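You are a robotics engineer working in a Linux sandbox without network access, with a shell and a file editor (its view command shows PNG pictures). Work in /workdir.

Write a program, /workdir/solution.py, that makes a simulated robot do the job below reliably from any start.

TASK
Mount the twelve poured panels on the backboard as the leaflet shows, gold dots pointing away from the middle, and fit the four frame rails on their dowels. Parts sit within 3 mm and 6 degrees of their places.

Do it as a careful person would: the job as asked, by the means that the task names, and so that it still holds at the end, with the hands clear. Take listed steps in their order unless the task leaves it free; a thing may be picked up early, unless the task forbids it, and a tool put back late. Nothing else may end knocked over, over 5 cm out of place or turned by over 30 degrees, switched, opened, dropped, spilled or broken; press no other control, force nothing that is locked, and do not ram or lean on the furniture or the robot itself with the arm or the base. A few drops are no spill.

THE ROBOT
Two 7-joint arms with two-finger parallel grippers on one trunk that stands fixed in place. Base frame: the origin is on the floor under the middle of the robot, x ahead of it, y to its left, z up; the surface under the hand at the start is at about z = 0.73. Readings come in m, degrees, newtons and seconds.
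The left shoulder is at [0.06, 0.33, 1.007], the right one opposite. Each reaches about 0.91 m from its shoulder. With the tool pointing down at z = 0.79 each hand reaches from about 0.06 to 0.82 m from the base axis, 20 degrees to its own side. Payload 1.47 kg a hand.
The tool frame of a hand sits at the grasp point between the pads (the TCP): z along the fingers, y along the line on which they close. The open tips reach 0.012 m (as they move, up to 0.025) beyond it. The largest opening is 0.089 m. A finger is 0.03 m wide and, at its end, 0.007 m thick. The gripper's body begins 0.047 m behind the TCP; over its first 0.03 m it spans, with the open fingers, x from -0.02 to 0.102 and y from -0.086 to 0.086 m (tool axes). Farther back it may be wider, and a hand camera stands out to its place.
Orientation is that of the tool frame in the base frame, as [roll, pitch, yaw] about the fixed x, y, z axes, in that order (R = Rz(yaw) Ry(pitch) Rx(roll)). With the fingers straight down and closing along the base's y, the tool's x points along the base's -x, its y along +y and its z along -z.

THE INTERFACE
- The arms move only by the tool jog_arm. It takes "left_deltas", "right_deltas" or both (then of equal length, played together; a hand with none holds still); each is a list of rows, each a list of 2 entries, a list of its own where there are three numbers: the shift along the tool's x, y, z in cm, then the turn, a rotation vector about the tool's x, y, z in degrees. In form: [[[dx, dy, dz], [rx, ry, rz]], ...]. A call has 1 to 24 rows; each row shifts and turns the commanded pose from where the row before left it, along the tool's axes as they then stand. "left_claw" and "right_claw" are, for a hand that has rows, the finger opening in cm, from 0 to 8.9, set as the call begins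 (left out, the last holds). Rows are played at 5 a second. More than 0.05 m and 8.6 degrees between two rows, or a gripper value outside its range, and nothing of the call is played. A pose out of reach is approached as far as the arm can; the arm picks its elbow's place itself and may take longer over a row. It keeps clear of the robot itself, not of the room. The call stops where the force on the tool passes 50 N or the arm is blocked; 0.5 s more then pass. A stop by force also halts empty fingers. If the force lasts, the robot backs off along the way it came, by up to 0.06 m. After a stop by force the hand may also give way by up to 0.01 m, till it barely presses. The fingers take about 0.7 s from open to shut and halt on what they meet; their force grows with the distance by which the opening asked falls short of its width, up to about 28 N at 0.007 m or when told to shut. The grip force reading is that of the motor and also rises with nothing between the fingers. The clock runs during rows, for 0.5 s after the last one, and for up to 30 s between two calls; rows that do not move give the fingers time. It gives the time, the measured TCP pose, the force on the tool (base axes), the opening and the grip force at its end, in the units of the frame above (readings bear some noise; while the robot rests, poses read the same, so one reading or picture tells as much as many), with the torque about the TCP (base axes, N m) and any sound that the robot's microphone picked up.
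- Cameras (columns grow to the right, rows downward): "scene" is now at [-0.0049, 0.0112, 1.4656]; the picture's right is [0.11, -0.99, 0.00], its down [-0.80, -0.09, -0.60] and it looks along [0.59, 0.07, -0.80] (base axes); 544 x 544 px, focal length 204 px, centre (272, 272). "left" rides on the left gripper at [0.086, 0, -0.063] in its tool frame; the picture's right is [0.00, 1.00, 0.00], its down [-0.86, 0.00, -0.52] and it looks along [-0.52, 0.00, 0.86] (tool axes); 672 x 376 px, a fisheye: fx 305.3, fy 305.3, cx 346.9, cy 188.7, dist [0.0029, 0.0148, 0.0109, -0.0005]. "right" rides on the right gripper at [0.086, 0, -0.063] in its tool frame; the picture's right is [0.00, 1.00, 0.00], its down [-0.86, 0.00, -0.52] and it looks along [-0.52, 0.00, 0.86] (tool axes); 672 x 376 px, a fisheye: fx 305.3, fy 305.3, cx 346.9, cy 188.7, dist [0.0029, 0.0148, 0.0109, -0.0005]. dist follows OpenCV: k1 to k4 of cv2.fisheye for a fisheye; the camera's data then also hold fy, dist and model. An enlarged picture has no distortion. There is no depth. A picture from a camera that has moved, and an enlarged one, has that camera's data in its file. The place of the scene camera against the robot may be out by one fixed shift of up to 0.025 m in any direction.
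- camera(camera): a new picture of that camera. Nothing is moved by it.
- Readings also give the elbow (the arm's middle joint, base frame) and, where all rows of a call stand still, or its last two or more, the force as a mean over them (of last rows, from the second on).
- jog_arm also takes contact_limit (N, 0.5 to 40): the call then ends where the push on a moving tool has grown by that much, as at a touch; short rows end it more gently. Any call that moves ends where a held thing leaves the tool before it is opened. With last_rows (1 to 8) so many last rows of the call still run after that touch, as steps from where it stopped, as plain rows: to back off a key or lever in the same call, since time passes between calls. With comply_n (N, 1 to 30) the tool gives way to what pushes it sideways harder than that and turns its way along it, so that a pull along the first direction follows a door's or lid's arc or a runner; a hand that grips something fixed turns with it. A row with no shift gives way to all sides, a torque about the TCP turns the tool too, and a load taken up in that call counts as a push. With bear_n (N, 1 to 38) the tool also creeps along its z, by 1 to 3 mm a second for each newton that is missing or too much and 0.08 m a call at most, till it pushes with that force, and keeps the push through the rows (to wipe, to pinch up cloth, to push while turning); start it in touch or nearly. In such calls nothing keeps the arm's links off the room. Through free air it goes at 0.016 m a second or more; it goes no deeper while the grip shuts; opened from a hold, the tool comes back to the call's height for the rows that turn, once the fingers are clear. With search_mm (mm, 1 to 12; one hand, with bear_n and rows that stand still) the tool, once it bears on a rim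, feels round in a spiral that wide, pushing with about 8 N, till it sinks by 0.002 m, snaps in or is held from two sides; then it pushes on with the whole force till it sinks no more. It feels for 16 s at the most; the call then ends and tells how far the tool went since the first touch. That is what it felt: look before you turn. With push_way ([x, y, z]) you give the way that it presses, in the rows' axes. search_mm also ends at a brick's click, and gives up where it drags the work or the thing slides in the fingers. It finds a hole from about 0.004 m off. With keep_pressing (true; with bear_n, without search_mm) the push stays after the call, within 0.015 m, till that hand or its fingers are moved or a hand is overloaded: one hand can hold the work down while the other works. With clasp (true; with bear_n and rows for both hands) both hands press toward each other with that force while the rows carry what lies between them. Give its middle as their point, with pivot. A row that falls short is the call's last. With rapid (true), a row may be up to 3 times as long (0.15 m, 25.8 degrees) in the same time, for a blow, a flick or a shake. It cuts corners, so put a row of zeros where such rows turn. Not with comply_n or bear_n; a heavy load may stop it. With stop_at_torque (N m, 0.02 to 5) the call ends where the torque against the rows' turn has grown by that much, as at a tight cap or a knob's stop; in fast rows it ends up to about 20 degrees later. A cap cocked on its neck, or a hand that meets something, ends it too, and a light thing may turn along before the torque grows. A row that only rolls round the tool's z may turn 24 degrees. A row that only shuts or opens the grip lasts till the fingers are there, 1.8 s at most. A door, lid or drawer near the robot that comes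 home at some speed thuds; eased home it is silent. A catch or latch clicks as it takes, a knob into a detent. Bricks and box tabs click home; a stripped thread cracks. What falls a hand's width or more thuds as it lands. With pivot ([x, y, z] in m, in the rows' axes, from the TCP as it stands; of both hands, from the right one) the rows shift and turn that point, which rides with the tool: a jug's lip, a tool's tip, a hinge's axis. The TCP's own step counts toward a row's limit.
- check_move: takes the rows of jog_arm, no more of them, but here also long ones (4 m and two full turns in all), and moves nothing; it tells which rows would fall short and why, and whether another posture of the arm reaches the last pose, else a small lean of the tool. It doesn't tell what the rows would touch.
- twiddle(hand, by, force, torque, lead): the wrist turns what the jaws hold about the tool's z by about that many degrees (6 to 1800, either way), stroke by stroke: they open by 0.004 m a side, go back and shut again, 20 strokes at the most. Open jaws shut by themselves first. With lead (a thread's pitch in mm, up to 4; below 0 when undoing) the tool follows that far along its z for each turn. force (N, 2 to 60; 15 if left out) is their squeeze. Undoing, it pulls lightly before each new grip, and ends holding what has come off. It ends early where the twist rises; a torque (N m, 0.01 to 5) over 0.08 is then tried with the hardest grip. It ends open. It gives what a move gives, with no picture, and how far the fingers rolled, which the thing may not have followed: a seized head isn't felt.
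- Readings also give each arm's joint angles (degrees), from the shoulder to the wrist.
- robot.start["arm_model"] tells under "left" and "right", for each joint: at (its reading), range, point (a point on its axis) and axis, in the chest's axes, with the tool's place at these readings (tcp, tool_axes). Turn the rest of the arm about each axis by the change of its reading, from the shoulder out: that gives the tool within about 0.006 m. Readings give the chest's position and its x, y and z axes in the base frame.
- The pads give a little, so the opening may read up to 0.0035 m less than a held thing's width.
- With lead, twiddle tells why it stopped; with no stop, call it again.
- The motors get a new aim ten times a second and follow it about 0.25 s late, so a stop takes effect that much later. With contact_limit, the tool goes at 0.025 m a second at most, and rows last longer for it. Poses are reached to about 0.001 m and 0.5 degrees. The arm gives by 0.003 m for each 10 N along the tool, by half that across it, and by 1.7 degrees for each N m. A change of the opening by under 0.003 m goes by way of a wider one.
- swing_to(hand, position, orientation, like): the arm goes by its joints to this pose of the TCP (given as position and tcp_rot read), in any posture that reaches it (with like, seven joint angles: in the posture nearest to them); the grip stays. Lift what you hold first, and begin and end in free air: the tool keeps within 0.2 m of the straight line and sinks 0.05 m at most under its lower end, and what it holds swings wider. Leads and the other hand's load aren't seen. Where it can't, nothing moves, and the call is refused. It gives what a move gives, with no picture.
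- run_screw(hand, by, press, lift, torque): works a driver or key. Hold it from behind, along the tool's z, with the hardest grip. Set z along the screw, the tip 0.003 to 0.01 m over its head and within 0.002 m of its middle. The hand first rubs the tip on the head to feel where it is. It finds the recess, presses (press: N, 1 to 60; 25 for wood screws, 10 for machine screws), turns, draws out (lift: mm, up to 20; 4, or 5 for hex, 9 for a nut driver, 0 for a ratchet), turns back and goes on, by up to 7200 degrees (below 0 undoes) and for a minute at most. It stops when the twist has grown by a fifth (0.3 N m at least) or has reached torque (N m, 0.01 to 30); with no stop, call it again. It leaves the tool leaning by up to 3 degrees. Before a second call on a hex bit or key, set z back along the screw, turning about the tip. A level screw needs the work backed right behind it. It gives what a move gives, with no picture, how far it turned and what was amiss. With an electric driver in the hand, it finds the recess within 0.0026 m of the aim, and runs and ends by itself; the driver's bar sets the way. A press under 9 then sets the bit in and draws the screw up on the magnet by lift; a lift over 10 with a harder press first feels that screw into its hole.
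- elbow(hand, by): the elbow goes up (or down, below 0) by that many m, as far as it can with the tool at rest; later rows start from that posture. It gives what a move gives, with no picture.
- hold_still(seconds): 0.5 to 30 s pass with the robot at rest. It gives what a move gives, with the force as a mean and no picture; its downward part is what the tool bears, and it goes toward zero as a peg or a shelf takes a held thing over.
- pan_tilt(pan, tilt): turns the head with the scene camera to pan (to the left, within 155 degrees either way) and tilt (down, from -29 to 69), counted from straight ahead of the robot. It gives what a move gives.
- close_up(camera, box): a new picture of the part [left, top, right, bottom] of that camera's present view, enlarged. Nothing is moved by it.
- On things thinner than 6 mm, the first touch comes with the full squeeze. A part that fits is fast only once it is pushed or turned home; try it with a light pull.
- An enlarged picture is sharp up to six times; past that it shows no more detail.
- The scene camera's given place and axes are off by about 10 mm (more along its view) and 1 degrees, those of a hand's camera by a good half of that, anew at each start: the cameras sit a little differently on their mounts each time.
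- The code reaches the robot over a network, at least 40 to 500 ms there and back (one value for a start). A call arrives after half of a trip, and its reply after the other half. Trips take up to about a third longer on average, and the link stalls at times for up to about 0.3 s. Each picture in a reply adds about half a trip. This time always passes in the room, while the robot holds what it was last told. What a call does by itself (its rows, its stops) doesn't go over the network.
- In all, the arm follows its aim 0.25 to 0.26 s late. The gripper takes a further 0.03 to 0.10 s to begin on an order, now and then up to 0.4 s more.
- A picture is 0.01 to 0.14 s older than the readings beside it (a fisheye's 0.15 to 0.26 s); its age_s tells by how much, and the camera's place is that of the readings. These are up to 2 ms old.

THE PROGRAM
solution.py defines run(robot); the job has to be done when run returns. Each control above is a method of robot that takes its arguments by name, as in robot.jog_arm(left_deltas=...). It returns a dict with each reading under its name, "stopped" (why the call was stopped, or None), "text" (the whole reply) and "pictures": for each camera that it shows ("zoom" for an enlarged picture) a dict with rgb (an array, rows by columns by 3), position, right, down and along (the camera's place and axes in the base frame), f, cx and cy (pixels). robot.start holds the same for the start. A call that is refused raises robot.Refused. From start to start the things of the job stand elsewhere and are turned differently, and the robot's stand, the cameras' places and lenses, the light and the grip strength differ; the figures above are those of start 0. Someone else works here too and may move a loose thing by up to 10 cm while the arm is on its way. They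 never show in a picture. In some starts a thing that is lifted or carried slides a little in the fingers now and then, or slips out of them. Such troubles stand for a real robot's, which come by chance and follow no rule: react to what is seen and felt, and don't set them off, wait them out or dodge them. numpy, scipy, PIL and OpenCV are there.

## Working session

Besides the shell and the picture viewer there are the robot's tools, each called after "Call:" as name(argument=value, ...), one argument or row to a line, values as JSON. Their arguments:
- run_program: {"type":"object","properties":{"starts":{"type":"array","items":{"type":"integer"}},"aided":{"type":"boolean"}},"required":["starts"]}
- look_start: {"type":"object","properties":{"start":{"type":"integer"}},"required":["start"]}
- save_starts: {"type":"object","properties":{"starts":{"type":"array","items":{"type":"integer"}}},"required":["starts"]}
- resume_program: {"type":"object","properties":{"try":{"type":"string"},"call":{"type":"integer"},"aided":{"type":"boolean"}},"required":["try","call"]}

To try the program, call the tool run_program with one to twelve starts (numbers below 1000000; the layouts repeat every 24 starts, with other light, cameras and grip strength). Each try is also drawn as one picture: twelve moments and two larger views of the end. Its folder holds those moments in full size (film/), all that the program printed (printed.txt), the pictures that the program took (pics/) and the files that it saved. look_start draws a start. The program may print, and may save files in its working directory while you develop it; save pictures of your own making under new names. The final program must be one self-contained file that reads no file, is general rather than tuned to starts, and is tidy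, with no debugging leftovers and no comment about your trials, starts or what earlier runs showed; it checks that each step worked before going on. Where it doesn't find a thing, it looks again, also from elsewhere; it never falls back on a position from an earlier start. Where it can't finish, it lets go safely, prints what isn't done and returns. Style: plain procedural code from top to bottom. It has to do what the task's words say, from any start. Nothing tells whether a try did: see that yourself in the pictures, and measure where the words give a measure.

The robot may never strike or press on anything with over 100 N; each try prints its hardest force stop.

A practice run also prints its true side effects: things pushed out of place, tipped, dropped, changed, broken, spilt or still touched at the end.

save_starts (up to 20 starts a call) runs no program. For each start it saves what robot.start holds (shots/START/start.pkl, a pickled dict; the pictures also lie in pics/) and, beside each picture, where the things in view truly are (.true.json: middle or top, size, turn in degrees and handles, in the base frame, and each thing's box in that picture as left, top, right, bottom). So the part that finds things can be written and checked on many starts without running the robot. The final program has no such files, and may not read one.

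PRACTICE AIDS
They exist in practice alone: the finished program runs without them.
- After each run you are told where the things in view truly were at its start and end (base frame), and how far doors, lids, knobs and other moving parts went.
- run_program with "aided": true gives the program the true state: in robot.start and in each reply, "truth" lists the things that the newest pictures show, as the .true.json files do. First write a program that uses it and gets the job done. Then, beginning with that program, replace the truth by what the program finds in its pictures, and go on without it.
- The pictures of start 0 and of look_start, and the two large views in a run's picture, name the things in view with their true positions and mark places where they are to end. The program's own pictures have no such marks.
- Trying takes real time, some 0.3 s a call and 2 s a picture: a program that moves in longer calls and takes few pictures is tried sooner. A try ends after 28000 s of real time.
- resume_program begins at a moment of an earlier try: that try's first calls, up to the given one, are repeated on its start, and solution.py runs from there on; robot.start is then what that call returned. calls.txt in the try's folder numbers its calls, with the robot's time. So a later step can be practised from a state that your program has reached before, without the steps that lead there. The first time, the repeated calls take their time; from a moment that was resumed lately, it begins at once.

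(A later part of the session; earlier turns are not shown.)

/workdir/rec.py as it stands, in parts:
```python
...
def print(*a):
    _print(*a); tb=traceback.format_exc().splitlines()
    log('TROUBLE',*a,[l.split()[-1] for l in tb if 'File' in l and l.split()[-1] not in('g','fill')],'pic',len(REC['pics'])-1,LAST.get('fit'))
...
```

```bash
cd /workdir && cat src/p5_hand.py src/p6_job.py
```

```text
# ---------------------------------------------------------------- handling the parts

def feel_to(hand, goal, step=0.004, limit=5):
    """Moves gently to a pose; returns whether something stopped the tool."""
    for _ in range(4):
        if jog(hand, goal, step, contact_limit=limit):
            return True
        if is_near(tool(hand), goal, 0.0005, 0.3):
            break
    return False


def glide(hand, goal):
    """Goes a short way through free air."""
    angles = posture(hand, goal, reading(hand, "joint angles"))
    if angles is None:
        raise Trouble(f"the {hand} hand doesn't reach there")
    swing(hand, goal, angles)


def back_off(hand):
    """Draws a hand back along its fingers, as far as it hovers."""
    stopped = jog(hand, hover_pose(tool(hand)), 0.01)
    if stopped:
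        raise Trouble(f"the {hand} hand was stopped: {stopped}")


def see_again(part, hand):
    """Measures a part from where a hand hovers over it; it counts as lost if it isn't there."""
    last, half = part["pose"], part["half"]
    if is_panel(part):
        picture = snap(hand, apply(last, corners(half + 0.025)))
        part["pose"] = seen_panel(picture, part, last)
        if part["pose"] is None:
            find_panels([(picture, lying(PANEL, last, 0), np.full(2, 0.02))], [part])
    else:
        picture = snap(hand, apply(tool(hand), corners(np.array([0.08, 0.06, 0.02])) + (0, 0, HOVER)))
        pose, sides, _ = fit_rail([picture], half, last, LOOSE / 20, 0.005)
        part["pose"] = pose if sides > 0.35 and is_near(pose, last, 0.005, 3) else None
    if part["pose"] is None:
        lose(part, last[:3, 3])
        raise Trouble("it isn't where it was")


def still_holds(hand):
    return abs(reading(hand, "width") - grip_width(*state[hand]["load"])) < 0.004


def check_load(hand, least=0.55):
    """Measures how far a part has slid and turned between the pads; returns its pose in the tool's frame."""
    part, held = state[hand]["load"]
    if not still_holds(hand):
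        raise Trouble("it has slipped out")
    half, across = part["half"], np.abs(held[1, :3]).round()
    slant = norm(held[1, :3] * (1 - across)) * is_panel(part)
    spread = np.r_[0.005 - 0.0048 * across + 0.01 * slant, 0.002 + 0.1 * across + 0.3 * slant]
    picture = snap(hand, apply(tool(hand), [(0.1, 0, 0), (-0.04, 0, 0), (0.02, 0.05, 0), (0.02, -0.05, 0)]))
    pads, fits = shift(z=tip_reach(grip_width(part, held)) - 0.006), []
    for sunk, tipped in ((0, 0), (0.003, 0), (0.009, 0), (0.003, 12), (0.003, -12)):
        guess = shift(z=-sunk) @ tool(hand) @ pads @ turn("y", tipped) @ inv(pads) @ held
        if is_panel(part):
            pose, face, edges = fit_panel(picture, part, guess, spread)
            fits.append(((face + edges) / 1.6 * (face > 0.25), pose))
        else:
            reach = 0.005 if sunk else 0.0019
            pose, sides, end = fit_rail([picture], half, guess, spread * (0.06, 1, 1, 1, 1, 1), reach)
            fits.append(((sides + (end if end_in_view(hand, part, held) else sides)) / 1.6, pose))
        if fits[-1][0] > (0.85 if is_panel(part) else 0.72):
            break
    score, pose = max(fits, key=lambda fit: fit[0])
    if score < least:
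        raise Trouble("it doesn't lie in the fingers as it should")
    state[hand]["load"] = part, inv(tool(hand)) @ pose
    return state[hand]["load"][1]


def close_on(hand, part, held):
    """Shuts the fingers on a part that is to lie at this pose in the tool's frame."""
    state[hand]["load"] = part, held
    set_fingers(hand, 0)
    if not still_holds(hand):
        raise Trouble("the fingers didn't close on it")


def note_obstacle(hand):
    """Keeps in mind that there is something under one of the fingertips."""
    opening = float(reading(hand, "width"))
    for side in (1, -1):
        state["felt"].append((tool(hand) @ shift(0, side * (opening / 2 + 0.0035), tip_reach(opening) + 0.005),
                              np.array([FINGER_HALF_WIDTH, 0.0035, 0.005])))


def come_to(part, plan):
    """Hovers over a part and looks at it; returns the plan as it then stands, or None if a new one is needed."""
    hand, expected = plan["hand"], part["pose"]
    work_with(hand)
    travel(hand, hover_pose(plan["take"]))
    set_fingers(hand, max(plan["opening"], 0.06))
    see_again(part, hand)
    take = part["pose"] @ inv(expected) @ plan["take"]
    room = try_take(hand, part, part["pose"], take, 0.0002)
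    return dict(plan, take=take, opening=room[1]) if room and apart(expected, part["pose"])[0] < 0.012 else None


def pick_up(part, plan):
    hand, take = plan["hand"], plan["take"]
    set_fingers(hand, plan["opening"])
    glide(hand, take @ shift(z=-0.035))
    if feel_to(hand, take) and apart(tool(hand), take)[0] > 0.003:
        note_obstacle(hand)
        back_off(hand)
        raise Blocked("a finger met something on the way down")
    lifted = above(tool(hand), part["pose"], part)
    part["taken from"] = part["pose"]
    lose(part, part["pose"][:3, 3])
    close_on(hand, part, plan["held"])
    if jog(hand, lifted, 0.008):
        raise Trouble("it didn't come up in the fingers")
    check_load(hand, 0.55 if is_panel(part) else 0.68)
    state["felt"] = []


def short_of(hand, goal):
    """How far the held part's middle is above its goal."""
    return (tool(hand) @ state[hand]["load"][1] - goal)[2, 3]


def release(hand):
    """Opens the fingers a little and draws them back."""
    state[hand]["load"] = None
    set_fingers(hand, reading(hand, "width") + RELEASE)
    back_off(hand)
    set_fingers(hand, OPEN)


def let_go(hand):
    part, held = state[hand]["load"]
    part["pose"] = tool(hand) @ held
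    release(hand)


def carry(hand, goal):
    """Brings the held part over a goal."""
    part, held = state[hand]["load"]
    if not can_set_down(hand, part, goal, held, -0.001):
        raise Trouble("it can't be set down as it is held")
    travel(hand, above(goal @ inv(held), goal, part))


def set_down(hand, goal):
    """Lays the held part down at a free place."""
    over_block = norm(apply(state["board"], CELLS)[:, :2] - goal[:2, 3], axis=1).min() < 0.001
    if over_block and is_panel(state[hand]["load"][0]):
        seat(hand, goal, np.zeros(3))
        return
    carry(hand, goal)
    feel_to(hand, shift(z=-0.004) @ goal @ inv(check_load(hand)), 0.003, 4)
    if short_of(hand, goal) > 0.006:
        jog(hand, shift(z=0.03) @ tool(hand), 0.008)
        raise Blocked("something is in the way where it was to lie")
    let_go(hand)


def put_away(hand):
    """Lays a held part down on the mat, else where it was taken, else right where it is."""
    part, held = state[hand]["load"]
    here, side = tool(hand) @ held, side_of(part, DOWN @ held)
    rests = sorted(resting_places(part, side), key=lambda rest: rest[0] + np.dot(apart(here, rest[1]), (10, 0.02)))
    places = [place for _, place in rests]
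    places += [lying(part["half"], part["taken from"] @ turn("z", spin), side) for spin in (0, 180)]
    for place in itertools.islice((place for place in places if can_set_down(hand, part, place, held, 0.002)), 4):
        try:
            set_down(hand, place)
            return
        except Trouble:
            if not still_holds(hand):
                raise
    here = tool(hand) @ held
    feel_to(hand, shift(z=ground_under(here[:3, 3]) - here[2, 3]) @ tool(hand), 0.003, 4)
    let_go(hand)


def press_down(hand, force, **options):
    """Bears straight down with this force."""
    call("jog_arm", **{f"{hand}_deltas": [[[0, 0, 0], [0, 0, 0]]] * 6}, bear_n=force,
         push_way=(-tool(hand)[2, :3]).tolist(), **options)


def seat(hand, goal, aside):
    """Sets the held part on its pegs, coming down a little aside of them."""
    part = state[hand]["load"][0]
    over = shift(z=PEG_HEIGHT + 0.003) @ goal
    carry(hand, shift(*aside) @ goal)
    for attempt in range(3):
        met = feel_to(hand, shift(*aside) @ over @ inv(check_load(hand)))
        held = check_load(hand)
        if not met and not feel_to(hand, over @ inv(held), 0.002):
            feel_to(hand, shift(z=-0.003) @ goal @ inv(held), 0.0015, 6)
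            press_down(hand, 12, comply_n=3)
            if short_of(hand, goal) > 0.003 and attempt:
                press_down(hand, 12, search_mm=5)
            if short_of(hand, goal) < 0.003:
                part["pose"] = lying(part["half"], goal @ shift(z=-part["half"][2]), 0)
                release(hand)
                return
        jog(hand, above(tool(hand), tool(hand) @ held, part), 0.008)
        glide(hand, above(shift(*aside) @ goal @ inv(check_load(hand)), goal, part))
    raise Trouble("it doesn't go on its pegs")


def feel_height(part, point):
    """Presses down on a part at a point with shut fingers; returns by how much it stands higher than that."""
    touches = []
    for hand, lean, yaw in itertools.product(HANDS, (0, 12, 24, 36), range(0, 360, 45)):
        way = turn("z", yaw) @ DOWN @ turn("y", lean)
        tips = apply(way, finger_points(0))
        pose = shift(*point - tips[tips[:, 2] < tips[:, 2].min() + 1e-4].mean(0)) @ way
        touches.append((lean / 12 + np.dot(apart(tool(hand), pose), (2, 0.003)), hand, pose))
    for _, hand, pose in sorted(touches, key=lambda touch: touch[0]):
        over, under = shift(z=0.03) @ pose, shift(z=-0.006) @ pose
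        if (all(reaches(hand, stop, 0.003) for stop in (over, under))
                and room_for_hand(pose, 0, obstacles(hand, but=part)) > 0.003):
            work_with(hand)
            set_fingers(hand, 0)
            travel(hand, over)
            if feel_to(hand, under, 0.003):
                press_down(hand, 12)
            height = (tool(hand) - pose)[2, 3]
            jog(hand, over, 0.01)
            return height
    raise Trouble("no hand reaches it to press it home")


def meetings(giver, part, held):
    """Poses of a rail in the air, between the hands, at which its top faces the hand that is to take it."""
    if side_of(part, DOWN @ held) % 180:
        ways = [turn("z", spin) @ turn("x", roll) for spin in (0, 180) for roll in (45, -45)]
    else:
        ways = [turn("y", pitch) @ turn("x", 90 * OUTWARD[giver]) for pitch in (0, 180)]
    for x, z, way in itertools.product((0, -0.04, 0.04), (0, 0.04, 0.08), ways):
        if max(OUTWARD[giver] * way[1, 2], OUTWARD[giver] * (way @ inv(held))[1, 2]) < -0.3:
            yield meeting_point() @ shift(x, 0, z) @ way


def hand_over(giver):
    """Passes a rail that was taken lying on a side to the other hand, which grips it from its top."""
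    taker, (part, held) = other_hand(giver), state[giver]["load"]
    half = part["half"]
    grip = turn("z", 180 * (held[0, 0] < 0)) @ top_grip(half, -max(0.04, half[0] - 0.075), 0.018)
    boxes = list(state["furniture"].values()) + part_boxes()
    for meeting in meetings(giver, part, held):
        stops = (giver, meeting @ inv(held)), (taker, meeting @ grip), (taker, hover_pose(meeting @ grip))
        clear = all(room_for_hand(stop, OPEN, boxes) > 0.015 and reaches(hand, stop, -0.003) for hand, stop in stops)
        legs = clear and route_from_here(*stops[0])
        if legs:
            break
    else:
        raise Trouble("the hands can't meet to turn it over")
    follow(giver, legs)
    take = tool(giver) @ check_load(giver) @ grip
    travel(taker, hover_pose(take))
    set_fingers(taker, 2 * half[1] + 0.016)
    if feel_to(taker, take):
        back_off(taker)
        raise Trouble("the other hand met something as it came for it")
    close_on(taker, part, inv(grip))
    release(giver)
    park(giver)
    check_load(taker)
    return taker


def recover():
    """Leaves both hands empty and clear of the work."""
    for hand in sorted(HANDS, key=lambda hand: bool(state[hand]["load"] and still_holds(hand))):
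        if state[hand]["load"] and still_holds(hand):
            work_with(hand)
            put_away(hand)
        elif state[hand]["load"]:
            lose(state[hand]["load"][0], tool(hand)[:3, 3])
            release(hand)
        elif tool(hand)[2, 3] < state["board"][2, 3] + 0.05:
            back_off(hand)


# ---------------------------------------------------------------- the job

def list_places():
    """The places in the order of the work, each with the parts that suit it."""
    board = state["board"]
    places = [{"name": panel["name"], "pose": board @ shift(*cell) @ shift(z=PANEL[2]), "parts": [panel],
               "aside": np.zeros(3)} for panel, cell in zip(state["parts"], CELLS)]
    for name, half, x, y in (("far", LONG_RAIL, 0.108, 0), ("left", SHORT_RAIL, 0, 0.14),
                             ("right", SHORT_RAIL, 0, -0.14), ("near", LONG_RAIL, -0.108, 0)):
        places.append({"name": f"the {name} rail", "pose": board @ shift(x, y, half[2]) @ turn("z", 90 * (y == 0)),
                       "parts": [part for part in state["parts"] if part["half"] is half],
                       "aside": -0.003 * (x <= 0) * board[:3, 0]})
    return places


def is_in_place(part, place):
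    if part["pose"] is None or part["name"] != place["parts"][0]["name"]:
        return False
    spins = (0,) if is_panel(part) else (0, 180)
    errors = [six_of(inv(place["pose"] @ turn("z", spin)) @ part["pose"]) for spin in spins]
    return any(norm(six[:2]) < 0.0026 and abs(six[2]) < 0.003 and norm(six[3:]) < np.radians(3.5) for six in errors)


def is_filled(place):
    return any(is_in_place(part, place) for part in place["parts"])


def is_loose(part):
    return not any(is_in_place(part, place) for place in state["places"])


def press_home(part, place):
    """Presses a rail that seems to be in its place down over each dowel; its height and slope are then as felt."""
    if not is_panel(part) and is_in_place(part, place):
        half = part["half"]
        level, span = lying(half, part["pose"], 0), half[0] - HOLE_INSET[half is LONG_RAIL]
        ahead, behind = (feel_height(part, apply(level, (x, 0, half[2]))) for x in (span, -span))
        pitch = np.degrees(np.arctan((behind - ahead) / (2 * span)))
        part["pose"] = level @ shift(z=(ahead + behind) / 2) @ turn("y", pitch)


def make_room(part, place):
    """Plans to lay aside a loose part that is close to this one or to its place; returns it with the plan."""
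    outline = np.vstack([apply(pose, surface(part["half"], 0.01)) for pose in (part["pose"], place["pose"])])
    near = [(gap(outline, [(other["pose"], other["half"])]), other) for other in state["parts"]
            if other is not part and other["pose"] is not None and is_loose(other)]
    for distance, other in sorted(near, key=lambda entry: entry[0]):
        if distance < 0.03:
            rests = [rest for rest in resting_places(other, side_of(other, other["pose"]))
                     if gap(outline, [(rest[1], other["half"])]) > 0.04]
            plan = rests and plan_move(other, other["pose"], rests[::1 + len(rests) // 30], {})
            if plan:
                return other, plan
    state["felt"] = []
    lose(part, part["pose"][:3, 3])
    raise Trouble("there is no way to take it to its place")


def advance(part, place):
    """Makes one move with a part toward its place, and looks at the outcome."""
    if not is_panel(part):
        measure_rail(part)
        press_home(part, place)
    if is_filled(place):
        return
    plan = plan_part(part, seats(part, place["pose"]))
    if plan is None:
        part, plan = make_room(part, place)
    state["tried"].append((plan["hand"], plan["take"]))
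    plan = come_to(part, plan)
    if plan is None or is_filled(place):
        return
    pick_up(part, plan)
    hand = plan["hand"]
    if plan["then"] == "mount":
        seat(hand, plan["goal"], place["aside"])
    elif plan["then"] == "rest":
        set_down(hand, plan["goal"])
    else:
        hand = hand_over(hand)
        put_away(hand)
    see_again(part, hand)


def effort(part, place):
    """About how hard it is to bring a part to a place."""
    if apart(part["pose"], place["pose"])[0] < 0.03:
        return 0
    if side_of(part, part["pose"]):
        return 50
    return min(40, move_costs(part, part["pose"], seats(part, place["pose"]))[1].min())


def fill(place):
    """Works at a place until a part sits there, or until too much has gone wrong."""
    state["tried"], troubles = [], 0
    for _ in range(14):
        if state["reply"]["clock"] > TIME_LIMIT:
            return
        try:
            recover()
            for part in place["parts"]:
                if part["pose"] is None and not is_filled(place):
                    search(part)
                press_home(part, place)
            loose = [part for part in place["parts"] if part["pose"] is not None and is_loose(part)]
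            if is_filled(place) or not loose or troubles > 5:
                return
            advance(min(loose, key=lambda part: effort(part, place)), place)
        except MISHAPS as trouble:
            print(f"{place['name']}: {trouble}")
            troubles += 1
            for part in state["parts"]:
                if isinstance(trouble, Blocked) and is_loose(part):
                    lose(part)


def still_shows(pictures, part):
    """Whether most of the pictures show a mounted part where it was."""
    level = lying(part["half"], part["pose"], 0)
    if not is_panel(part):
        pose, sides, _ = fit_rail(pictures, part["half"], level, LEVEL, 0.004)
        return sides > 0.45 and is_near(pose, level, 0.0035, 3)
    fits = [fit_panel_edges(picture, part, level, LEVEL, level) for picture in pictures]
    return np.mean([face > 0.4 and face + edges > 1 and is_near(pose, level, 0.003, 3)
                    for pose, face, edges in fits]) >= 0.5


def inspect():
    """Looks at the work from several sides; a part that doesn't show in its place counts as lost."""
    recover()
    pictures = [look_at_board(hand, FRAME + 0.005, yaw, lean) for hand in HANDS for yaw, lean in ((270, 12), (90, 0))]
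    pictures = [picture for picture in pictures if picture]
    if not pictures:
        raise Trouble("no camera can be brought to see the work")
    for part in state["parts"]:
        if not is_loose(part) and not still_shows(pictures, part):
            lose(part, part["pose"][:3, 3])


def persist(step, *arguments):
    """Tries a step up to three times; returns whether it worked."""
    for _ in range(3):
        try:
            step(*arguments)
            return True
        except MISHAPS as trouble:
            print(f"{step.__name__}: {trouble}")
    return False


def complete(places):
    """Fills these places and checks them, going over them again where something is amiss."""
    for checks_left in (3, 2, 1, 0):
        for place in places:
            fill(place)
        if checks_left and persist(inspect) and all(is_filled(place) for place in places):
            return


def run(robot):
    state.clear()
    state.update(robot=robot, reply=robot.start, parts=[], places=[], felt=[], tried=[])
    learn_arms(robot.start)
    learn_cameras(robot.start)
    if not (persist(find_board) and persist(calibrate) and persist(read_leaflet)):
        print("Not done: the panels and the rails.")
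        return
    state["parts"] += [{"name": name, "half": half, "pose": None}
                       for name, half in (("long rail", LONG_RAIL), ("short rail", SHORT_RAIL)) * 2]
    state["places"] = list_places()
    complete(state["places"][:len(CELLS)])
    complete(state["places"])
    persist(recover)
    for hand in HANDS:
        persist(park, hand)
    missing = [place["name"] for place in state["places"] if not is_filled(place)]
    print(f"Not done: {', '.join(missing)}." if missing else "The panels and the rails are in their places.")
```

```bash
cd /workdir && cat src/p3c_rails.py src/p3d_survey.py
```

```text
# ---------------------------------------------------------------- rails

def woodiness(colours):
    """About 1 for the rails' wood, 0.2 for the table's, and below 0 for greys and for most paints."""
    red, green, blue = np.moveaxis(colours + 2, -1, 0)
    return (0.85 - blue / red) / 0.3 - 5 * np.maximum(0, np.abs(2 * green - red - blue) / red - 0.25)


def box_edges(half, eye):
    """The edges of a box's faces that are seen from eye, each with its face to the right, and which are creases."""
    edges, creases = [], []
    for normal, out in itertools.permutations(np.vstack([np.eye(3), -np.eye(3)]), 2):
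        if normal @ out == 0 and normal @ eye > abs(normal @ half):
            middle, way = (normal + out) * half, np.cross(out, normal) * half
            edges.append((middle - way, middle + way))
            creases.append(out @ eye > abs(out @ half))
    return np.array(edges), np.array(creases)


def rail_edges(picture, half, pose, reach):
    """A sighting (picture, points, edges found) of a rail near a pose, and which points are on its ends."""
    edges, creases = box_edges(half, apply(inv(pose), picture["pose"][:3, 3]))
    pieces, sources = cut_up(edges, 0.012)
    crease = creases[sources][:, None]

    def weigh(right, left):
        inside, outside = woodiness(right), woodiness(left)
        outline = np.maximum(np.minimum(inside, 1) - outside, (np.minimum(inside, outside) - 0.4) * (reach < 0.002))
        rating = np.where(crease, (np.minimum(inside, outside) + 0.1) * (reach < 0.005), outline)
        return np.clip(rating / 0.3, 0, 1) * (inside > -0.1)

    found = find_edges(picture, apply(pose, pieces), reach, weigh)
    shown = ~np.isnan(colours_at(picture, apply(pose, pieces))).any((1, 2))
    return (picture, pieces.mean(1)[shown], [values[shown] for values in found])


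def fit_rail(pictures, half, pose, spread=LOOSE, reach=0.012):
    """A rail's pose in pictures, from a rough one; how much of its length and of its better end is borne out."""
    rough = pose
    while reach > 0.001:
        sightings = [rail_edges(picture, half, pose, reach) for picture in pictures]
        pose = fit_pose(sightings, rough, spread, start=pose, tolerance=max(0.25, 150 * reach))
        reach /= 1.7
    points = np.vstack([points for _, points, _ in sightings])
    held = np.concatenate([found[2] * np.clip(2 - np.abs(edge_errors(picture, apply(pose, points), found)) / 0.5, 0, 1)
                           for picture, points, found in sightings])
    shares = [held[chosen].sum() / (chosen.sum() + 1) for chosen in
              (np.abs(points[:, 0]) < half[0] - 1e-6, points[:, 0] >= half[0] - 1e-6, -points[:, 0] >= half[0] - 1e-6)]
    return pose, shares[0], max(shares[1:])


def let_down(half, pose, side, things):
    """The pose in which a rail comes to rest, rolled onto a side, on the ground and these things below a pose."""
    level, along = lying(half, pose, 0), np.linspace(0.001, half[0], 30)
    ahead, behind = (ground_under(apply(level, np.outer(sign * along, (1, 0, 0))), things) for sign in (1, -1))
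    slopes = (ahead[:, None] - behind) / (along[:, None] + along)
    middles = behind + slopes * along
    pitch = -np.degrees(np.arctan(slopes.flat[middles.argmax()]))
    raised = shift(z=middles.max() - ground_under(pose[:3, 3])) @ lying(half, pose, side)
    return raised @ turn("x", -side) @ turn("y", pitch) @ turn("x", side)


def fit_lying_rail(pictures, half, rough, things):
    """Like fit_rail for a rail that lies about: on a narrow side or a broad one, on the ground or on these things."""
    eye = np.mean([picture["pose"][:3, 3] for picture in pictures], 0)
    fits = []
    for side in (0, 90):
        low, high = (let_down(half, along_sight(eye, rough, let_down(half, rough, side, under)[2, 3]), side, under)
                     for under in ([], things))
        for guess, slack in itertools.product((low,) if np.allclose(low, high) else (low, high), (1, 10)):
            spread = np.array([(0.01, 0.01, 0.0005 * slack), (0.005 * slack, 0.01 * slack, 0.05)])
            fit = fit_rail(pictures, half, guess, (spread @ np.abs(turn("x", side)[:3, :3])).ravel())
            fits.append((fit[1] + 0.3 * fit[2] - 0.2 * (slack > 1) - 0.05 * (guess is high), fit))
    return max(fits, key=lambda entry: entry[0])[1]


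def runs_on(pictures, half, pose):
    """Whether the wood goes on unbroken past an end of what was taken for a rail."""
    for sign in (1, -1):
        line = apply(pose, np.outer(sign * (half[0] + np.linspace(-0.015, 0.035, 26)), (1, 0, 0)))
        seen = [colours_at(picture, line + (0, 0, np.abs(pose[2, 1:3]) @ half[1:]), 0.001) for picture in pictures]
        breaks = [np.abs(colours[3:] - colours[:-3]).max() / colours.mean()
                  for colours in seen if np.isfinite(colours).all()]
        if breaks and max(breaks) < 0.09:
            return True
    return False


def hole_darkness(pictures, half, pose):
    """How much darker than the wood beside them the places of a rail's holes show, if it has this pose."""
    picture = min(pictures, key=lambda picture: apply(inv(pose), picture["pose"][:3, 3])[2])
    darkness = []
    for sign in (1, -1):
        hole = pose @ shift(sign * (half[0] - HOLE_INSET[half is LONG_RAIL]), 0, -half[2])
        along = colours_at(picture, plane_points(hole, 0.012, 0.001, 0.001), 0.0007).mean((1, 2))
        darkness.append(1 - along[8:-8].min() / min(along[:4].mean(), along[-4:].mean()))
    return np.nan_to_num(darkness).mean()


def spot_rails(pictures, half, hidden):
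    """Rough poses of rails of one length in the pictures, the likeliest first; boxes in hidden are left out."""
    step, area = 0.002, state["board"] @ shift(-0.02, 0, 0.002)
    points = plane_points(area, 0.32, 0.62, step)
    wood, slant = np.zeros(points.shape[:2], np.float32), np.full(points.shape[:2], np.inf)
    for picture in pictures:
        seen, sight = woodiness(colours_at(picture, points, step / 2)), points - picture["pose"][:3, 3]
        here = norm(sight[..., :2], axis=-1) / -sight[..., 2]
        better = (here < slant) & ~np.isnan(seen)
        wood[better], slant[better] = np.clip(seen[better], 0, 1), here[better]
    for pose, size in hidden:
        wood[(np.abs(apply(inv(pose), points)) < size + (0.002, 0.002, 0.02)).all(-1)] = 0
    spots, reach, middle = [], int(half[0] / step), int(0.7 / step)
    for yaw in range(0, 180, 2):
        warp = cv2.getRotationMatrix2D((middle, middle), yaw, 1)
        warp[:, 2] += np.array(wood.shape[::-1]) // 2 - middle
        flat = cv2.warpAffine(wood, warp, (2 * middle + 1,) * 2, flags=cv2.INTER_LINEAR | cv2.WARP_INVERSE_MAP)
        quarter, whole, end = (cv2.blur(flat, size) for size in ((7, reach // 2), (3, 2 * reach), (7, 3)))
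        filled = np.min([np.roll(quarter, k * reach // 4, 0) for k in (-3, -1, 1, 3)], 0)
        beside = np.minimum(np.roll(whole, 12, 1), np.roll(whole, -12, 1))
        ending = sum(np.roll(end, sign * (reach - 3), 0) - np.roll(end, sign * (reach + 4), 0) for sign in (1, -1))
        score = filled - beside + 0.15 * ending
        for row, column in zip(*np.nonzero((score == cv2.dilate(score, np.ones((31, 15)))) & (score > 0.2))):
            pose = area @ turn("z", yaw) @ shift((middle - row) * step, (middle - column) * step)
            spots.append((score[row, column], pose))
    poses = []
    for _, pose in sorted(spots, key=lambda spot: -spot[0]):
        if all(gap(pose[None, :3, 3], [(other, half * 0.8)]) > 0.008 for other in poses):
            poses.append(pose)
    return poses[:5]


# ---------------------------------------------------------------- finding the parts

def overlaps(pose, half, boxes):
    """Whether a box would share room with any of these."""
    return gap(apply(pose, surface(half, 0.01) * (0.9, 0.7, 0.7)), boxes) < -0.003


def find_panels(views, panels):
    """Gives these panels their poses where the views (picture, area, half size) show them."""
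    spots = [(score, part, picture, rough) for picture, area, half in views
             for part, found in zip(panels, spot_panels(picture, area, half, panels)) for score, rough in found]
    tries = {part["name"]: 0 for part in panels}
    for score, part, picture, rough in sorted(spots, key=lambda spot: -spot[0]):
        if part["pose"] is None and tries[part["name"]] < 12:
            if score > 0.7 or not overlaps(rough, PANEL, [box for box in part_boxes() if box[1] is PANEL]):
                tries[part["name"]] += 1
                part["pose"] = seen_panel(picture, part, rough, 0.45)


def find_rails(pictures, rails):
    """Gives these rails, all of one length, the poses of such rails in the pictures as aren't known yet."""
    half = rails[0]["half"]
    hidden = [(pose, size + 0.003) for pose, size in part_boxes() if size is not PANEL]
    fits = []
    for rough in spot_rails(pictures, half, hidden + [state["furniture"]["leaflet"]]):
        outline = apply(rough, surface(half, 0.03))
        showing = [picture for picture in pictures if np.isfinite(colours_at(picture, outline)).mean() > 0.25]
        if showing:
            fits.append(fit_lying_rail(showing, half, rough, state["pegs"] + part_boxes()))
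    for pose, sides, end in sorted(fits, key=lambda fit: -fit[1] - fit[2]):
        missing = [rail for rail in rails if rail["pose"] is None]
        taken = part_boxes() + [(state["furniture"]["board"][0], BOARD + (0.004, 0.004, 0.004))]
        if missing and sides > 0.45 and sides + end > 1.05 and not overlaps(pose, half, taken):
            missing[0]["pose"] = None if runs_on(pictures, half, pose) else pose


def survey(middles, half, distance):
    """Looks over areas of the table for all the parts whose places aren't known."""
    views = []
    for middle in middles:
        area = moved_to(state["board"], np.r_[middle[:2], state["board"][2, 3] - 0.002])
        for hand in nearer_first(middle):
            picture = look(hand, apply(area, corners(np.r_[half, 0])), distance)
            if picture:
                views.append((picture, area, half))
                break
    for size in (PANEL, LONG_RAIL, SHORT_RAIL):
        missing = [part for part in state["parts"] if part["half"] is size and part["pose"] is None]
        if missing and views and size is PANEL:
            find_panels(views, missing)
        elif missing and views:
            find_rails([picture for picture, _, _ in views], missing)


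def survey_table(offset):
    """Looks over the whole table; with an offset, from other places."""
    tiles = [(-0.14, 0.42), (0.08, 0.42), (0.08, 0.16), (-0.14, 0.16)]
    tiles += [(x, -y) for x, y in reversed(tiles)]
    middles = apply(state["board"], [(x - offset, y + offset, 0) for x, y in tiles])
    survey(middles, np.array([0.13, 0.17]), 0.4 - offset)


def lose(part, near=None):
    part["pose"], part["lost at"] = None, None if near is None else np.array(near)


def search(part):
    """Looks for a part where it was last, then from beside that, then all over the table."""
    if part.get("lost at") is not None:
        reach = np.full(2, 0.11 + part["half"][0] / 2)
        survey([part["lost at"]], reach, 2.6 * reach[0])
        if part["pose"] is None:
            survey(part["lost at"] + corners(np.array([0.06, 0.08, 0]))[[0, 2, 6, 4]], reach, 2.6 * reach[0])
    if part["pose"] is None:
        for offset in (0.0, 0.05, -0.02):
            if any(other["pose"] is None for other in state["parts"]):
                survey_table(offset)


def measure_rail(part):
    """Looks at a lying rail from both sides."""
    rough, half = part["pose"], part["half"]
    pictures = []
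    for hand, side in itertools.product(nearer_first(rough[:3, 3]), (1, -1)):
        across = side * np.cross((0, 0, 1), rough[:3, 0])

        def aslant(poses):
            sight = (poses @ state["mount"][hand])[:, :3, 3] - rough[:3, 3]
            return 8 * (sight @ across / norm(sight, axis=1) - 0.5) ** 2

        picture = len(pictures) < 2 and look(hand, apply(rough, corners(half + 0.015)), 0.22, aslant)
        pictures += [picture] if picture else []
    if not pictures:
        raise Trouble("no camera can be brought to see it")
    pose, sides, end = max(fit_lying_rail(pictures, half, rough, state["pegs"] + part_boxes(but=part)),
                           fit_rail(pictures, half, rough, LOOSE / 10, 0.006), key=lambda fit: fit[1] + 0.3 * fit[2])
    if sides < 0.45 or end < 0.3:
        lose(part, rough[:3, 3])
        raise Trouble("it isn't where it was")
    pose = fit_rail(pictures, half, pose, LOOSE / 10, 0.002)[0]
    upright, upturned = sorted((pose, pose @ turn("x", 180)), key=tilt_of)
    least = HOLE_DARKNESS if tilt_of(upright) < 45 else hole_darkness(pictures, half, upright)
    part["pose"] = upturned if hole_darkness(pictures, half, upturned) > least else upright
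```

```bash
cd /workdir && cat src/p4_plan.py; cat build.sh; cat rec.py; cat lg.sh
```

```text
# ---------------------------------------------------------------- planning grips

def is_panel(part):
    return part["half"] is PANEL


def is_covered(part):
    """Whether another part lies or leans on this one."""
    lifted = apply(shift(z=0.008) @ part["pose"], surface(part["half"], 0.005))
    return gap(lifted, part_boxes(but=part)) < -0.004


def side_of(part, pose):
    """By how many degrees a rail is rolled about its length, to the nearest side; 0 for a panel."""
    return 0 if is_panel(part) else 90 * int(round(np.arctan2(pose[2, 1], pose[2, 2]) / (np.pi / 2))) % 360


def grip_width(part, held):
    """A part's width between the pads, at this pose in the tool's frame."""
    return 2 * part["half"][np.abs(held[1, :3]).argmax()]


def end_in_view(hand, part, held):
    """Whether a hand's camera sees an end of the rail that it holds."""
    end = apply(held, [(np.sign(held[0, 0]) * part["half"][0], 0, 0)])
    return in_plain_view(hand, np.eye(4)[None], end)[0]


def top_grip(half, offset, depth, lean=0):
    """The tool's pose in a box's frame as it grips this deep from the top; the camera stands toward -x."""
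    dip = FINGER_HALF_WIDTH * np.sin(np.radians(lean))
    tips = shift(offset - dip, 0, half[2] - depth + abs(dip)) @ DOWN @ turn("y", lean)
    return tips @ shift(z=-tip_reach(2 * half[1]))


def grip_choices(part, side):
    """Ways to hold a part that lies on a side: costs, and tool poses in the part's frame before and after closing.

    These are listed by grip and roll. A roll is a slant between the pads and the part's sides;
    the closing fingers square up a rail, while a panel stays aslant.
    """
    key = "grips", part["half"][0], side
    if key not in state:
        half = np.abs(turn("x", side)[:3, :3]) @ part["half"]
        leans = (0, 10, -10, 20, -20, 30, 40, 50)
        if is_panel(part):
            spins, offsets, depths = (0, 90, 180, 270), (0, -0.007, 0.007), (0.013, 0.010, 0.007)
        else:
            spins, depths = (0, 180), (0.020, 0.015, 0.010) if side % 180 == 0 else (0.014, 0.009, 0.005)
            offsets = np.r_[np.arange(0, half[0] - 0.02, 0.025), -np.arange(0.025, half[0] - 0.02, 0.025)]
            offsets = offsets[offsets < -0.02] if side else offsets
        costs, rolled = [], []
        for spin, lean, offset, depth in itertools.product(spins, leans, offsets, depths):
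            grip = top_grip(half, offset, depth, lean)
            blind = not is_panel(part) and not all(end_in_view(hand, part, inv(grip)) for hand in HANDS)
            bite = depth - half[1] * np.tan(np.radians(np.abs(ROLLS)))
            costs.append((lean / 25) ** 2 + abs(lean) / 40 + (ROLLS / 10) ** 2 + np.abs(ROLLS) / 20 + 2 * blind
                         + 4 * (offset / half[0]) ** 2 + np.where(bite > 0.0045, 150 * (depths[0] - bite), np.inf))
            rolled.append([turn("x", -side) @ turn("z", spin) @ turn("x", roll) @ grip for roll in ROLLS])
        rolled = np.array(rolled)
        state[key] = np.array(costs), rolled, rolled if is_panel(part) else rolled[:, :1]
    return state[key]


def reach_cost(hand, poses):
    spare = spare_reach(hand, poses)
    return np.where(spare > 0.001, 40 * np.maximum(0, 0.025 - spare), np.inf)


def move_costs(part, part_pose, goals):
    """The tool poses for taking a part, by grip and roll, and the cost by hand, grip, roll and goal."""
    costs, before, after = grip_choices(part, side_of(part, part_pose))
    takes = part_pose @ before
    puts = np.array([goal for _, goal in goals]) @ after[:, :, None]
    fixed = costs[..., None] + np.array([cost for cost, _ in goals])
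    total = np.array([fixed + reach_cost(hand, takes)[..., None] + reach_cost(hand, puts) for hand in HANDS])
    for hand, take in state["tried"]:
        total[HANDS.index(hand), norm((takes - take) * (0.1, 0.1, 0.1, 1), axis=(2, 3)) < 0.02] += RETRY_COST
    return takes, total


def above(pose, part_pose, part):
    """The tool pose from which a part is let down to part_pose, or to which it is lifted from there."""
    lowest = apply(part_pose, corners(part["half"]))[:, 2].min()
    return shift(z=max(0.02, state["board"][2, 3] + 0.042 - lowest)) @ pose


def hover_pose(pose):
    return pose @ shift(z=-HOVER)


def reaches(hand, pose, spare):
    return spare_reach(hand, pose) > spare and posture(hand, pose) is not None


def try_take(hand, part, part_pose, pose, margin=0.0012):
    """(extra cost, opening) if the hand can come in, grip and lift at this tool pose; else None."""
    boxes, held = obstacles(hand, but=part), inv(pose) @ part_pose
    width = 2 * np.abs(apply(held, corners(part["half"]))[:, 1]).max()
    best = None
    for play in (0.007, 0.005, 0.003):
        opening = min(OPEN, width + 2 * play)
        free = min(room_for_hand(pose, opening, boxes), room_for_hand(pose, grip_width(part, held), boxes))
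        if free > margin and gap(apply(pose, BODY_POINTS), [(part_pose, part["half"])]) > 0.008:
            free = min([free] + [room_for_hand(pose @ shift(z=-back), opening, boxes) for back in (0.015, 0.03, HOVER)])
            cost = (0.007 - play) * 150 + max(0, 0.0025 - free) * 600
            if free > margin and (best is None or cost < best[0]):
                best = cost, opening
            if free > 0.0025:
                break
    stops = (pose, hover_pose(pose), above(pose, part_pose, part))
    return best if best and all(reaches(hand, stop, 0.0) for stop in stops) else None


def can_set_down(hand, part, goal, held, margin):
    """Whether the hand can bring a part to a goal, let go and draw back, with this much clearance."""
    pose, boxes = goal @ inv(held), obstacles(hand, but=part)
    stops = (pose, above(pose, goal, part), hover_pose(pose), pose @ shift(z=-0.015), pose @ shift(z=-0.03))
    return (all(room_for_hand(stop, grip_width(part, held) + RELEASE, boxes) > margin for stop in stops)
            and all(reaches(hand, stop, margin - 0.0015) for stop in stops[:3]))


def plan_move(part, part_pose, goals, known, limit=np.inf):
    """The cheapest way to bring a part to one of the goals (cost, pose) in one grip; or None.

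    known keeps, from call to call, what has been worked out about taking and setting down.
    """
    takes, costs = move_costs(part, part_pose, goals)
    grips = np.broadcast_to(grip_choices(part, side_of(part, part_pose))[2], takes.shape)
    best, routes_tried = None, set()
    for index in np.argsort(costs, axis=None):
        h, g, r, k = np.unravel_index(index, costs.shape)
        hand, take, grip, goal, cost = HANDS[h], takes[g, r], grips[g, r], goals[k][1], costs[h, g, r, k]
        taking, putting = (h, take.tobytes()), (h, grip.tobytes(), goal.tobytes())
        kind = h, k, tuple(np.round(grip[:3, 0], 1))
        if cost >= limit or len(routes_tried) > 10:
            break
        if not (known.get(taking, True) and known.get(putting, True)) or kind in routes_tried:
            continue
        held = inv(grip)
        if putting not in known:
            known[putting] = can_set_down(hand, part, goal, held, 0.0015)
        if taking not in known and known[putting]:
            known[taking] = try_take(hand, part, part_pose, take)
        if not known[putting] or not known[taking] or cost + known[taking][0] >= limit:
            continue
        if route(hand, above(take, part_pose, part), above(goal @ grip, goal, part),
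                 grip_width(part, held), (part, held)):
            best = {"cost": cost + known[taking][0], "hand": hand, "held": held, "take": take,
                    "goal": goal, "opening": known[taking][1], "then": "rest"}
            limit = best["cost"] - 0.2
        else:
            routes_tried.add(kind)
    return best


def seats(part, place):
    """The goals (cost, pose) for mounting a part; a rail may go on either way round, and a little aslant."""
    if is_panel(part):
        return [(0.0, place)]
    mouth = shift(z=-part["half"][2])
    return [(abs(slant) * 0.8, place @ mouth @ turn("x", slant) @ inv(mouth) @ turn("z", spin))
            for spin in (0, 180) for slant in (0, 4, -4, 8, -8, 12, -12, 16, -16)]


def resting_places(part, side):
    """Free places where a part can lie on a side for a moment, as (cost, pose)."""
    mat = state["furniture"]["mat"][0]
    boxes = part_boxes(but=part) + [state["furniture"]["board"]]
    outline = surface(part["half"], 0.015)
    places = []
    for spin in (0, 90):
        way = turn("z", spin) @ turn("x", side)
        extent = np.abs(apply(way, corners(part["half"]))).max(0)
        span = MAT - extent - 0.004
        for x, y in itertools.product(np.linspace(-span[0], span[0], 12), np.linspace(-span[1], span[1], 29)):
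            pose = mat @ shift(x, y, MAT[2] + extent[2]) @ way
            apart_enough = all(norm((pose - other)[:2, 3]) > 0.05 or apart(pose, other)[1] > 45 for _, other in places)
            if apart_enough and gap(apply(pose, outline), boxes) > 0.014:
                near_edge = 20 * max(0.0, extent[0] - x - 0.11)
                places += [(near_edge, pose), (near_edge, pose @ inv(way) @ turn("z", 180) @ way)]
    if is_panel(part):
        for cell in CELLS:
            pose = state["board"] @ shift(*cell) @ shift(z=PANEL[2])
            if gap(apply(pose, outline), part_boxes(but=part)) > 0.01:
                places += [(2.0, pose @ turn("z", spin)) for spin in (0, 90, 180, 270)]
    return places


def meeting_point():
    """Where the hands meet, in the air before the middle of the board."""
    return shift(state["board"][0, 3] - 0.1, 0, state["board"][2, 3] + 0.11)


def plan_part(part, goals):
    """The next move toward the goals: straight there, by way of a resting place, or to be turned over; or None."""
    side, known = side_of(part, part["pose"]), {}
    if is_covered(part):
        return None
    if side:
        in_the_air = [(0, meeting_point() @ turn("z", spin) @ turn("x", side)) for spin in (0, 180)]
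        plan = plan_move(part, part["pose"], in_the_air, known)
        return plan and dict(plan, then="turn over")
    if overlaps(goals[0][1], part["half"] + 0.003, part_boxes(but=part)):
        return None
    best = plan_move(part, part["pose"], goals, known)
    limit = best["cost"] - REGRIP_COST if best else np.inf
    best = best and dict(best, then="mount")
    if limit <= move_costs(part, part["pose"], [(0, part["pose"])])[1].min():
        return best
    rests = [(move_costs(part, part["pose"], [(cost, rest)])[1].min() + move_costs(part, rest, goals)[1].min()
              + 3 * apart(rest, goals[0][1])[0], cost, rest) for cost, rest in resting_places(part, 0)]
    for tried, (bound, cost, rest) in enumerate(sorted(rests, key=lambda entry: entry[0])):
        if bound >= limit or tried > (10 if best else 40):
            break
        first = plan_move(part, part["pose"], [(cost, rest)], known, limit)
        second = first and plan_move(part, rest, goals, known, limit - first["cost"])
        if second:
            best, limit = first, first["cost"] + second["cost"] - 0.5
    return best
cd /workdir; cat src/p*.py rec.py $1 > solution.py; python lint.py solution.py; date


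import pickle, time, traceback
REC={'pics':[],'tag':'cal'}; LOG=open('log.txt','w'); T0=time.time()
def log(*a): LOG.write(f"{state['reply']['clock']:6.0f} "+' '.join(str(x) for x in a)+'\n'); LOG.flush()
def r1(v,k=1000): return np.round(np.array(v,float)*k,1).tolist()
def p6(T): s=six_of(T); return str(r1(s[:3])+r1(s[3:],57.3))
_snap=snap
def snap(camera,points):
    p=_snap(camera,points)
    REC['pics'].append(dict({k:v for k,v in p.items() if k not in('rgb','smooth')},png=cv2.imencode('.png',p['rgb'])[1],tag=REC['tag'],poses=[q['pose'] for q in state['parts']],load=state[camera]['load'] and state[camera]['load'][1],clock=state['reply']['clock'],
       width=state['reply'].get(camera+'_width')))
    return p
NCALL=[0]
_call=call
def call(name,**k):
    try: r=_call(name,**k); NCALL[0]+=1
    except Refusal as e: log('REFUSED',str(e)[:200]); raise
    if (r.get('stopped') and k.get('contact_limit') not in(4,6)) or 'bear_n' in k or r.get('sound'):
        h=k.get('hand') or ('left' if 'left_deltas' in k else 'right')
        log('    ',name,{a:b for a,b in k.items() if a in('bear_n','comply_n','search_mm','contact_limit')},str(r['stopped'])[:110],'F',r[h+'_force'],'z',r[h+'_position'][2],r.get('sound',''))
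    return r
def wrap(name,before=None,after=None):
    f=globals()[name]
    def g(*a,**k):
        b=before(*a,**k) if before else None
        r=f(*a,**k)
        if after: after(r,b,*a,**k)
        return r
    globals()[name]=g
def desc(part,plan):
    if not plan: return 'NONE'
    g=turn('x',side_of(part,part['pose']))@inv(plan['held'])
    return f"{plan['hand']} cost {plan['cost']:.1f} lean {np.degrees(np.arcsin(g[2,0])):.0f} off {r1(g[:3,3])} roll {np.degrees(np.arcsin(np.sort(np.abs((inv(plan['take'])@part['pose'])[1,:3]))[1])):.0f} open {plan['opening']:.3f} {plan['then']}"+(f" slant {tilt_of(plan['goal']):.0f}" if plan['then']=='mount' else ' '+p6(inv(state['board'])@plan['goal']))
def tag(t): REC['tag']=t
wrap('calibrate',None,lambda r,b:log('board',p6(state['board'])))
wrap('read_leaflet',lambda:tag('leaflet'),lambda r,b:(log('leaflet',p6(inv(state['board'])@state['furniture']['leaflet'][0])),REC.update(faces=[p['face'] for p in state['parts']])))
wrap('survey',lambda *a,**k:tag('survey'),lambda r,b,m,*a,**k:log('survey',len(m),'pic',len(REC['pics'])-1,'missing',[p['name'] for p in state['parts'] if p['pose'] is None]))
wrap('plan_part',lambda part,goals:time.time(),lambda r,b,part,goals:log('PLAN',part['name'],p6(part['pose']),desc(part,r),f'{time.time()-b:.0f}s'))
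LAST={}
wrap('fit_lying_panel',None,lambda r,b,*a,**k:LAST.update(fit=r1(r[1:],1)))
wrap('fit_panel',None,lambda r,b,*a,**k:LAST.update(fit=r1(r[1:],1)))
wrap('fit_rail',None,lambda r,b,*a,**k:LAST.update(fit=LAST.get('fit',[])[-4:]+r1(r[1:],1)))
wrap('see_again',lambda part,hand:part['pose'],lambda r,b,part,hand:log('  see',len(REC['pics'])-1,p6(inv(b)@part['pose']),LAST.pop('fit')))
wrap('measure_rail',lambda part:part['pose'],lambda r,b,part:log('  measure',len(REC['pics'])-1,p6(inv(b)@part['pose']),LAST.pop('fit')))
wrap('check_load',lambda hand,*a:state[hand]['load'][1],lambda r,b,hand,*a:log('  load',len(REC['pics'])-1,p6(r@inv(b)),LAST.pop('fit'),float(reading(hand,'width'))))
wrap('short_of',None,lambda r,b,hand,goal:log('  short',p6(inv(goal)@tool(hand)@state[hand]['load'][1])))
wrap('inspect',lambda:tag('inspect'),lambda r,b:log('INSPECT pic',len(REC['pics'])-1,'not filled',[p['name'] for p in state['places'] if not is_filled(p)],LAST.pop('fit',0)))
wrap('fill',lambda place:(tag(place['name']),is_filled(place))[1],lambda r,b,place:b or log('DONE' if is_filled(place) else 'NOT DONE',place['name'],[p6(inv(place['pose'])@p['pose']) for p in place['parts'] if is_in_place(p,place)]))
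wrap('feel_height',None,lambda r,b,part,point:log('  height',r1([r]),r1(point),[(h,round(180-tilt_of(tool(h)))) for h in HANDS if apart(tool(h),parked(h))[0]>0.02]))
wrap('hand_over',lambda h:log('  hand over from',h),lambda r,b,h:log('  handed over'))
wrap('make_room',None,lambda r,b,*a:log('ROOM',r[0]['name'],p6(r[0]['pose']),desc(*r)))
_print=print
def print(*a):
    _print(*a); tb=traceback.format_exc().splitlines()
    log('TROUBLE',*a,[l.split()[-1] for l in tb if 'File' in l and l.split()[-1] not in('g','fill')],'pic',len(REC['pics'])-1,LAST.get('fit'))
_run=run
def run(robot):
    try: _run(robot)
    except Exception: log('CRASH',traceback.format_exc()); _print('CRASH')
    finally:
        REC['state']={k:v for k,v in state.items() if k in('board','mount','parts','furniture','balance')}
        pickle.dump(REC,open('rec.pkl','wb')); import resource; log('END real',round(time.time()-T0),'MB',resource.getrusage(resource.RUSAGE_SELF).ru_maxrss//1024,'pics',len(REC['pics']))
_ask=ask
def ask(name,**k):
    if time.time()-T0>3900: raise KeyError('dev real-time cap')
    return _ask(name,**k)
# lg.sh run from to
awk -v a=$2 -v b=$3 '$1>=a && $1<=b' runs/$1*/log.txt | grep -v "comply_n\|  short" | sed 's/\.0\b//g; s/, /,/g; s/  */ /g; s/-0\b\([],]\)/0\1/g; s/ of row /r/g; s/panel /p/g' | cut -c1-${4:-170}
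```

```bash
cd /workdir && cat > mont.py <<'E'
import sys,glob,os,re,cv2,numpy as np
run,a,b,step=sys.argv[1],float(sys.argv[2]),float(sys.argv[3]),int(sys.argv[4])
t={int(l.split()[0]):float(l.split()[1]) for l in open(f'runs/{run}/calls.txt')}
fs=sorted((int(os.path.basename(f).split('_')[0]),f) for f in glob.glob(f'runs/{run}/pics/*.png'))
fs=[(n,f) for n,f in fs if a<=t.get(n,0)<=b][::step]
W,H=int(sys.argv[5]) if len(sys.argv)>5 else 260,0
H=int(W*0.62);cols=1560//W
tiles=[]
for n,f in fs:
    im=cv2.imread(f);s=min(W/im.shape[1],H/im.shape[0]);im=cv2.resize(im,None,fx=s,fy=s,interpolation=cv2.INTER_AREA)
    c=np.zeros((H,W,3),np.uint8);c[:im.shape[0],:im.shape[1]]=im[:H,:W]
    cv2.putText(c,f'{n} {t.get(n,0):.0f}s',(2,12),0,0.45,(0,255,255),1);tiles.append(c)
while len(tiles)%cols: tiles.append(np.zeros((H,W,3),np.uint8))
cv2.imwrite('m.png',np.vstack([np.hstack(tiles[i:i+cols]) for i in range(0,len(tiles),cols)]));print(len(fs))
E
ls runs/024_start185/pics | sort -n | sed -n '1,8p;$p'; grep -c close_up runs/024_start185/calls.txt; grep close_up runs/024_start185/calls.txt | head -3; python mont.py 024_start185 1000 1950 2
```

```text
000_left.json
000_left.png
000_right.json
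000_right.png
000_scene.json
000_scene.png
014_zoom.json
014_zoom.png
2338_zoom.png
447
11 18.8 s close_up
13 21.4 s close_up
16 26.3 s close_up
46
```

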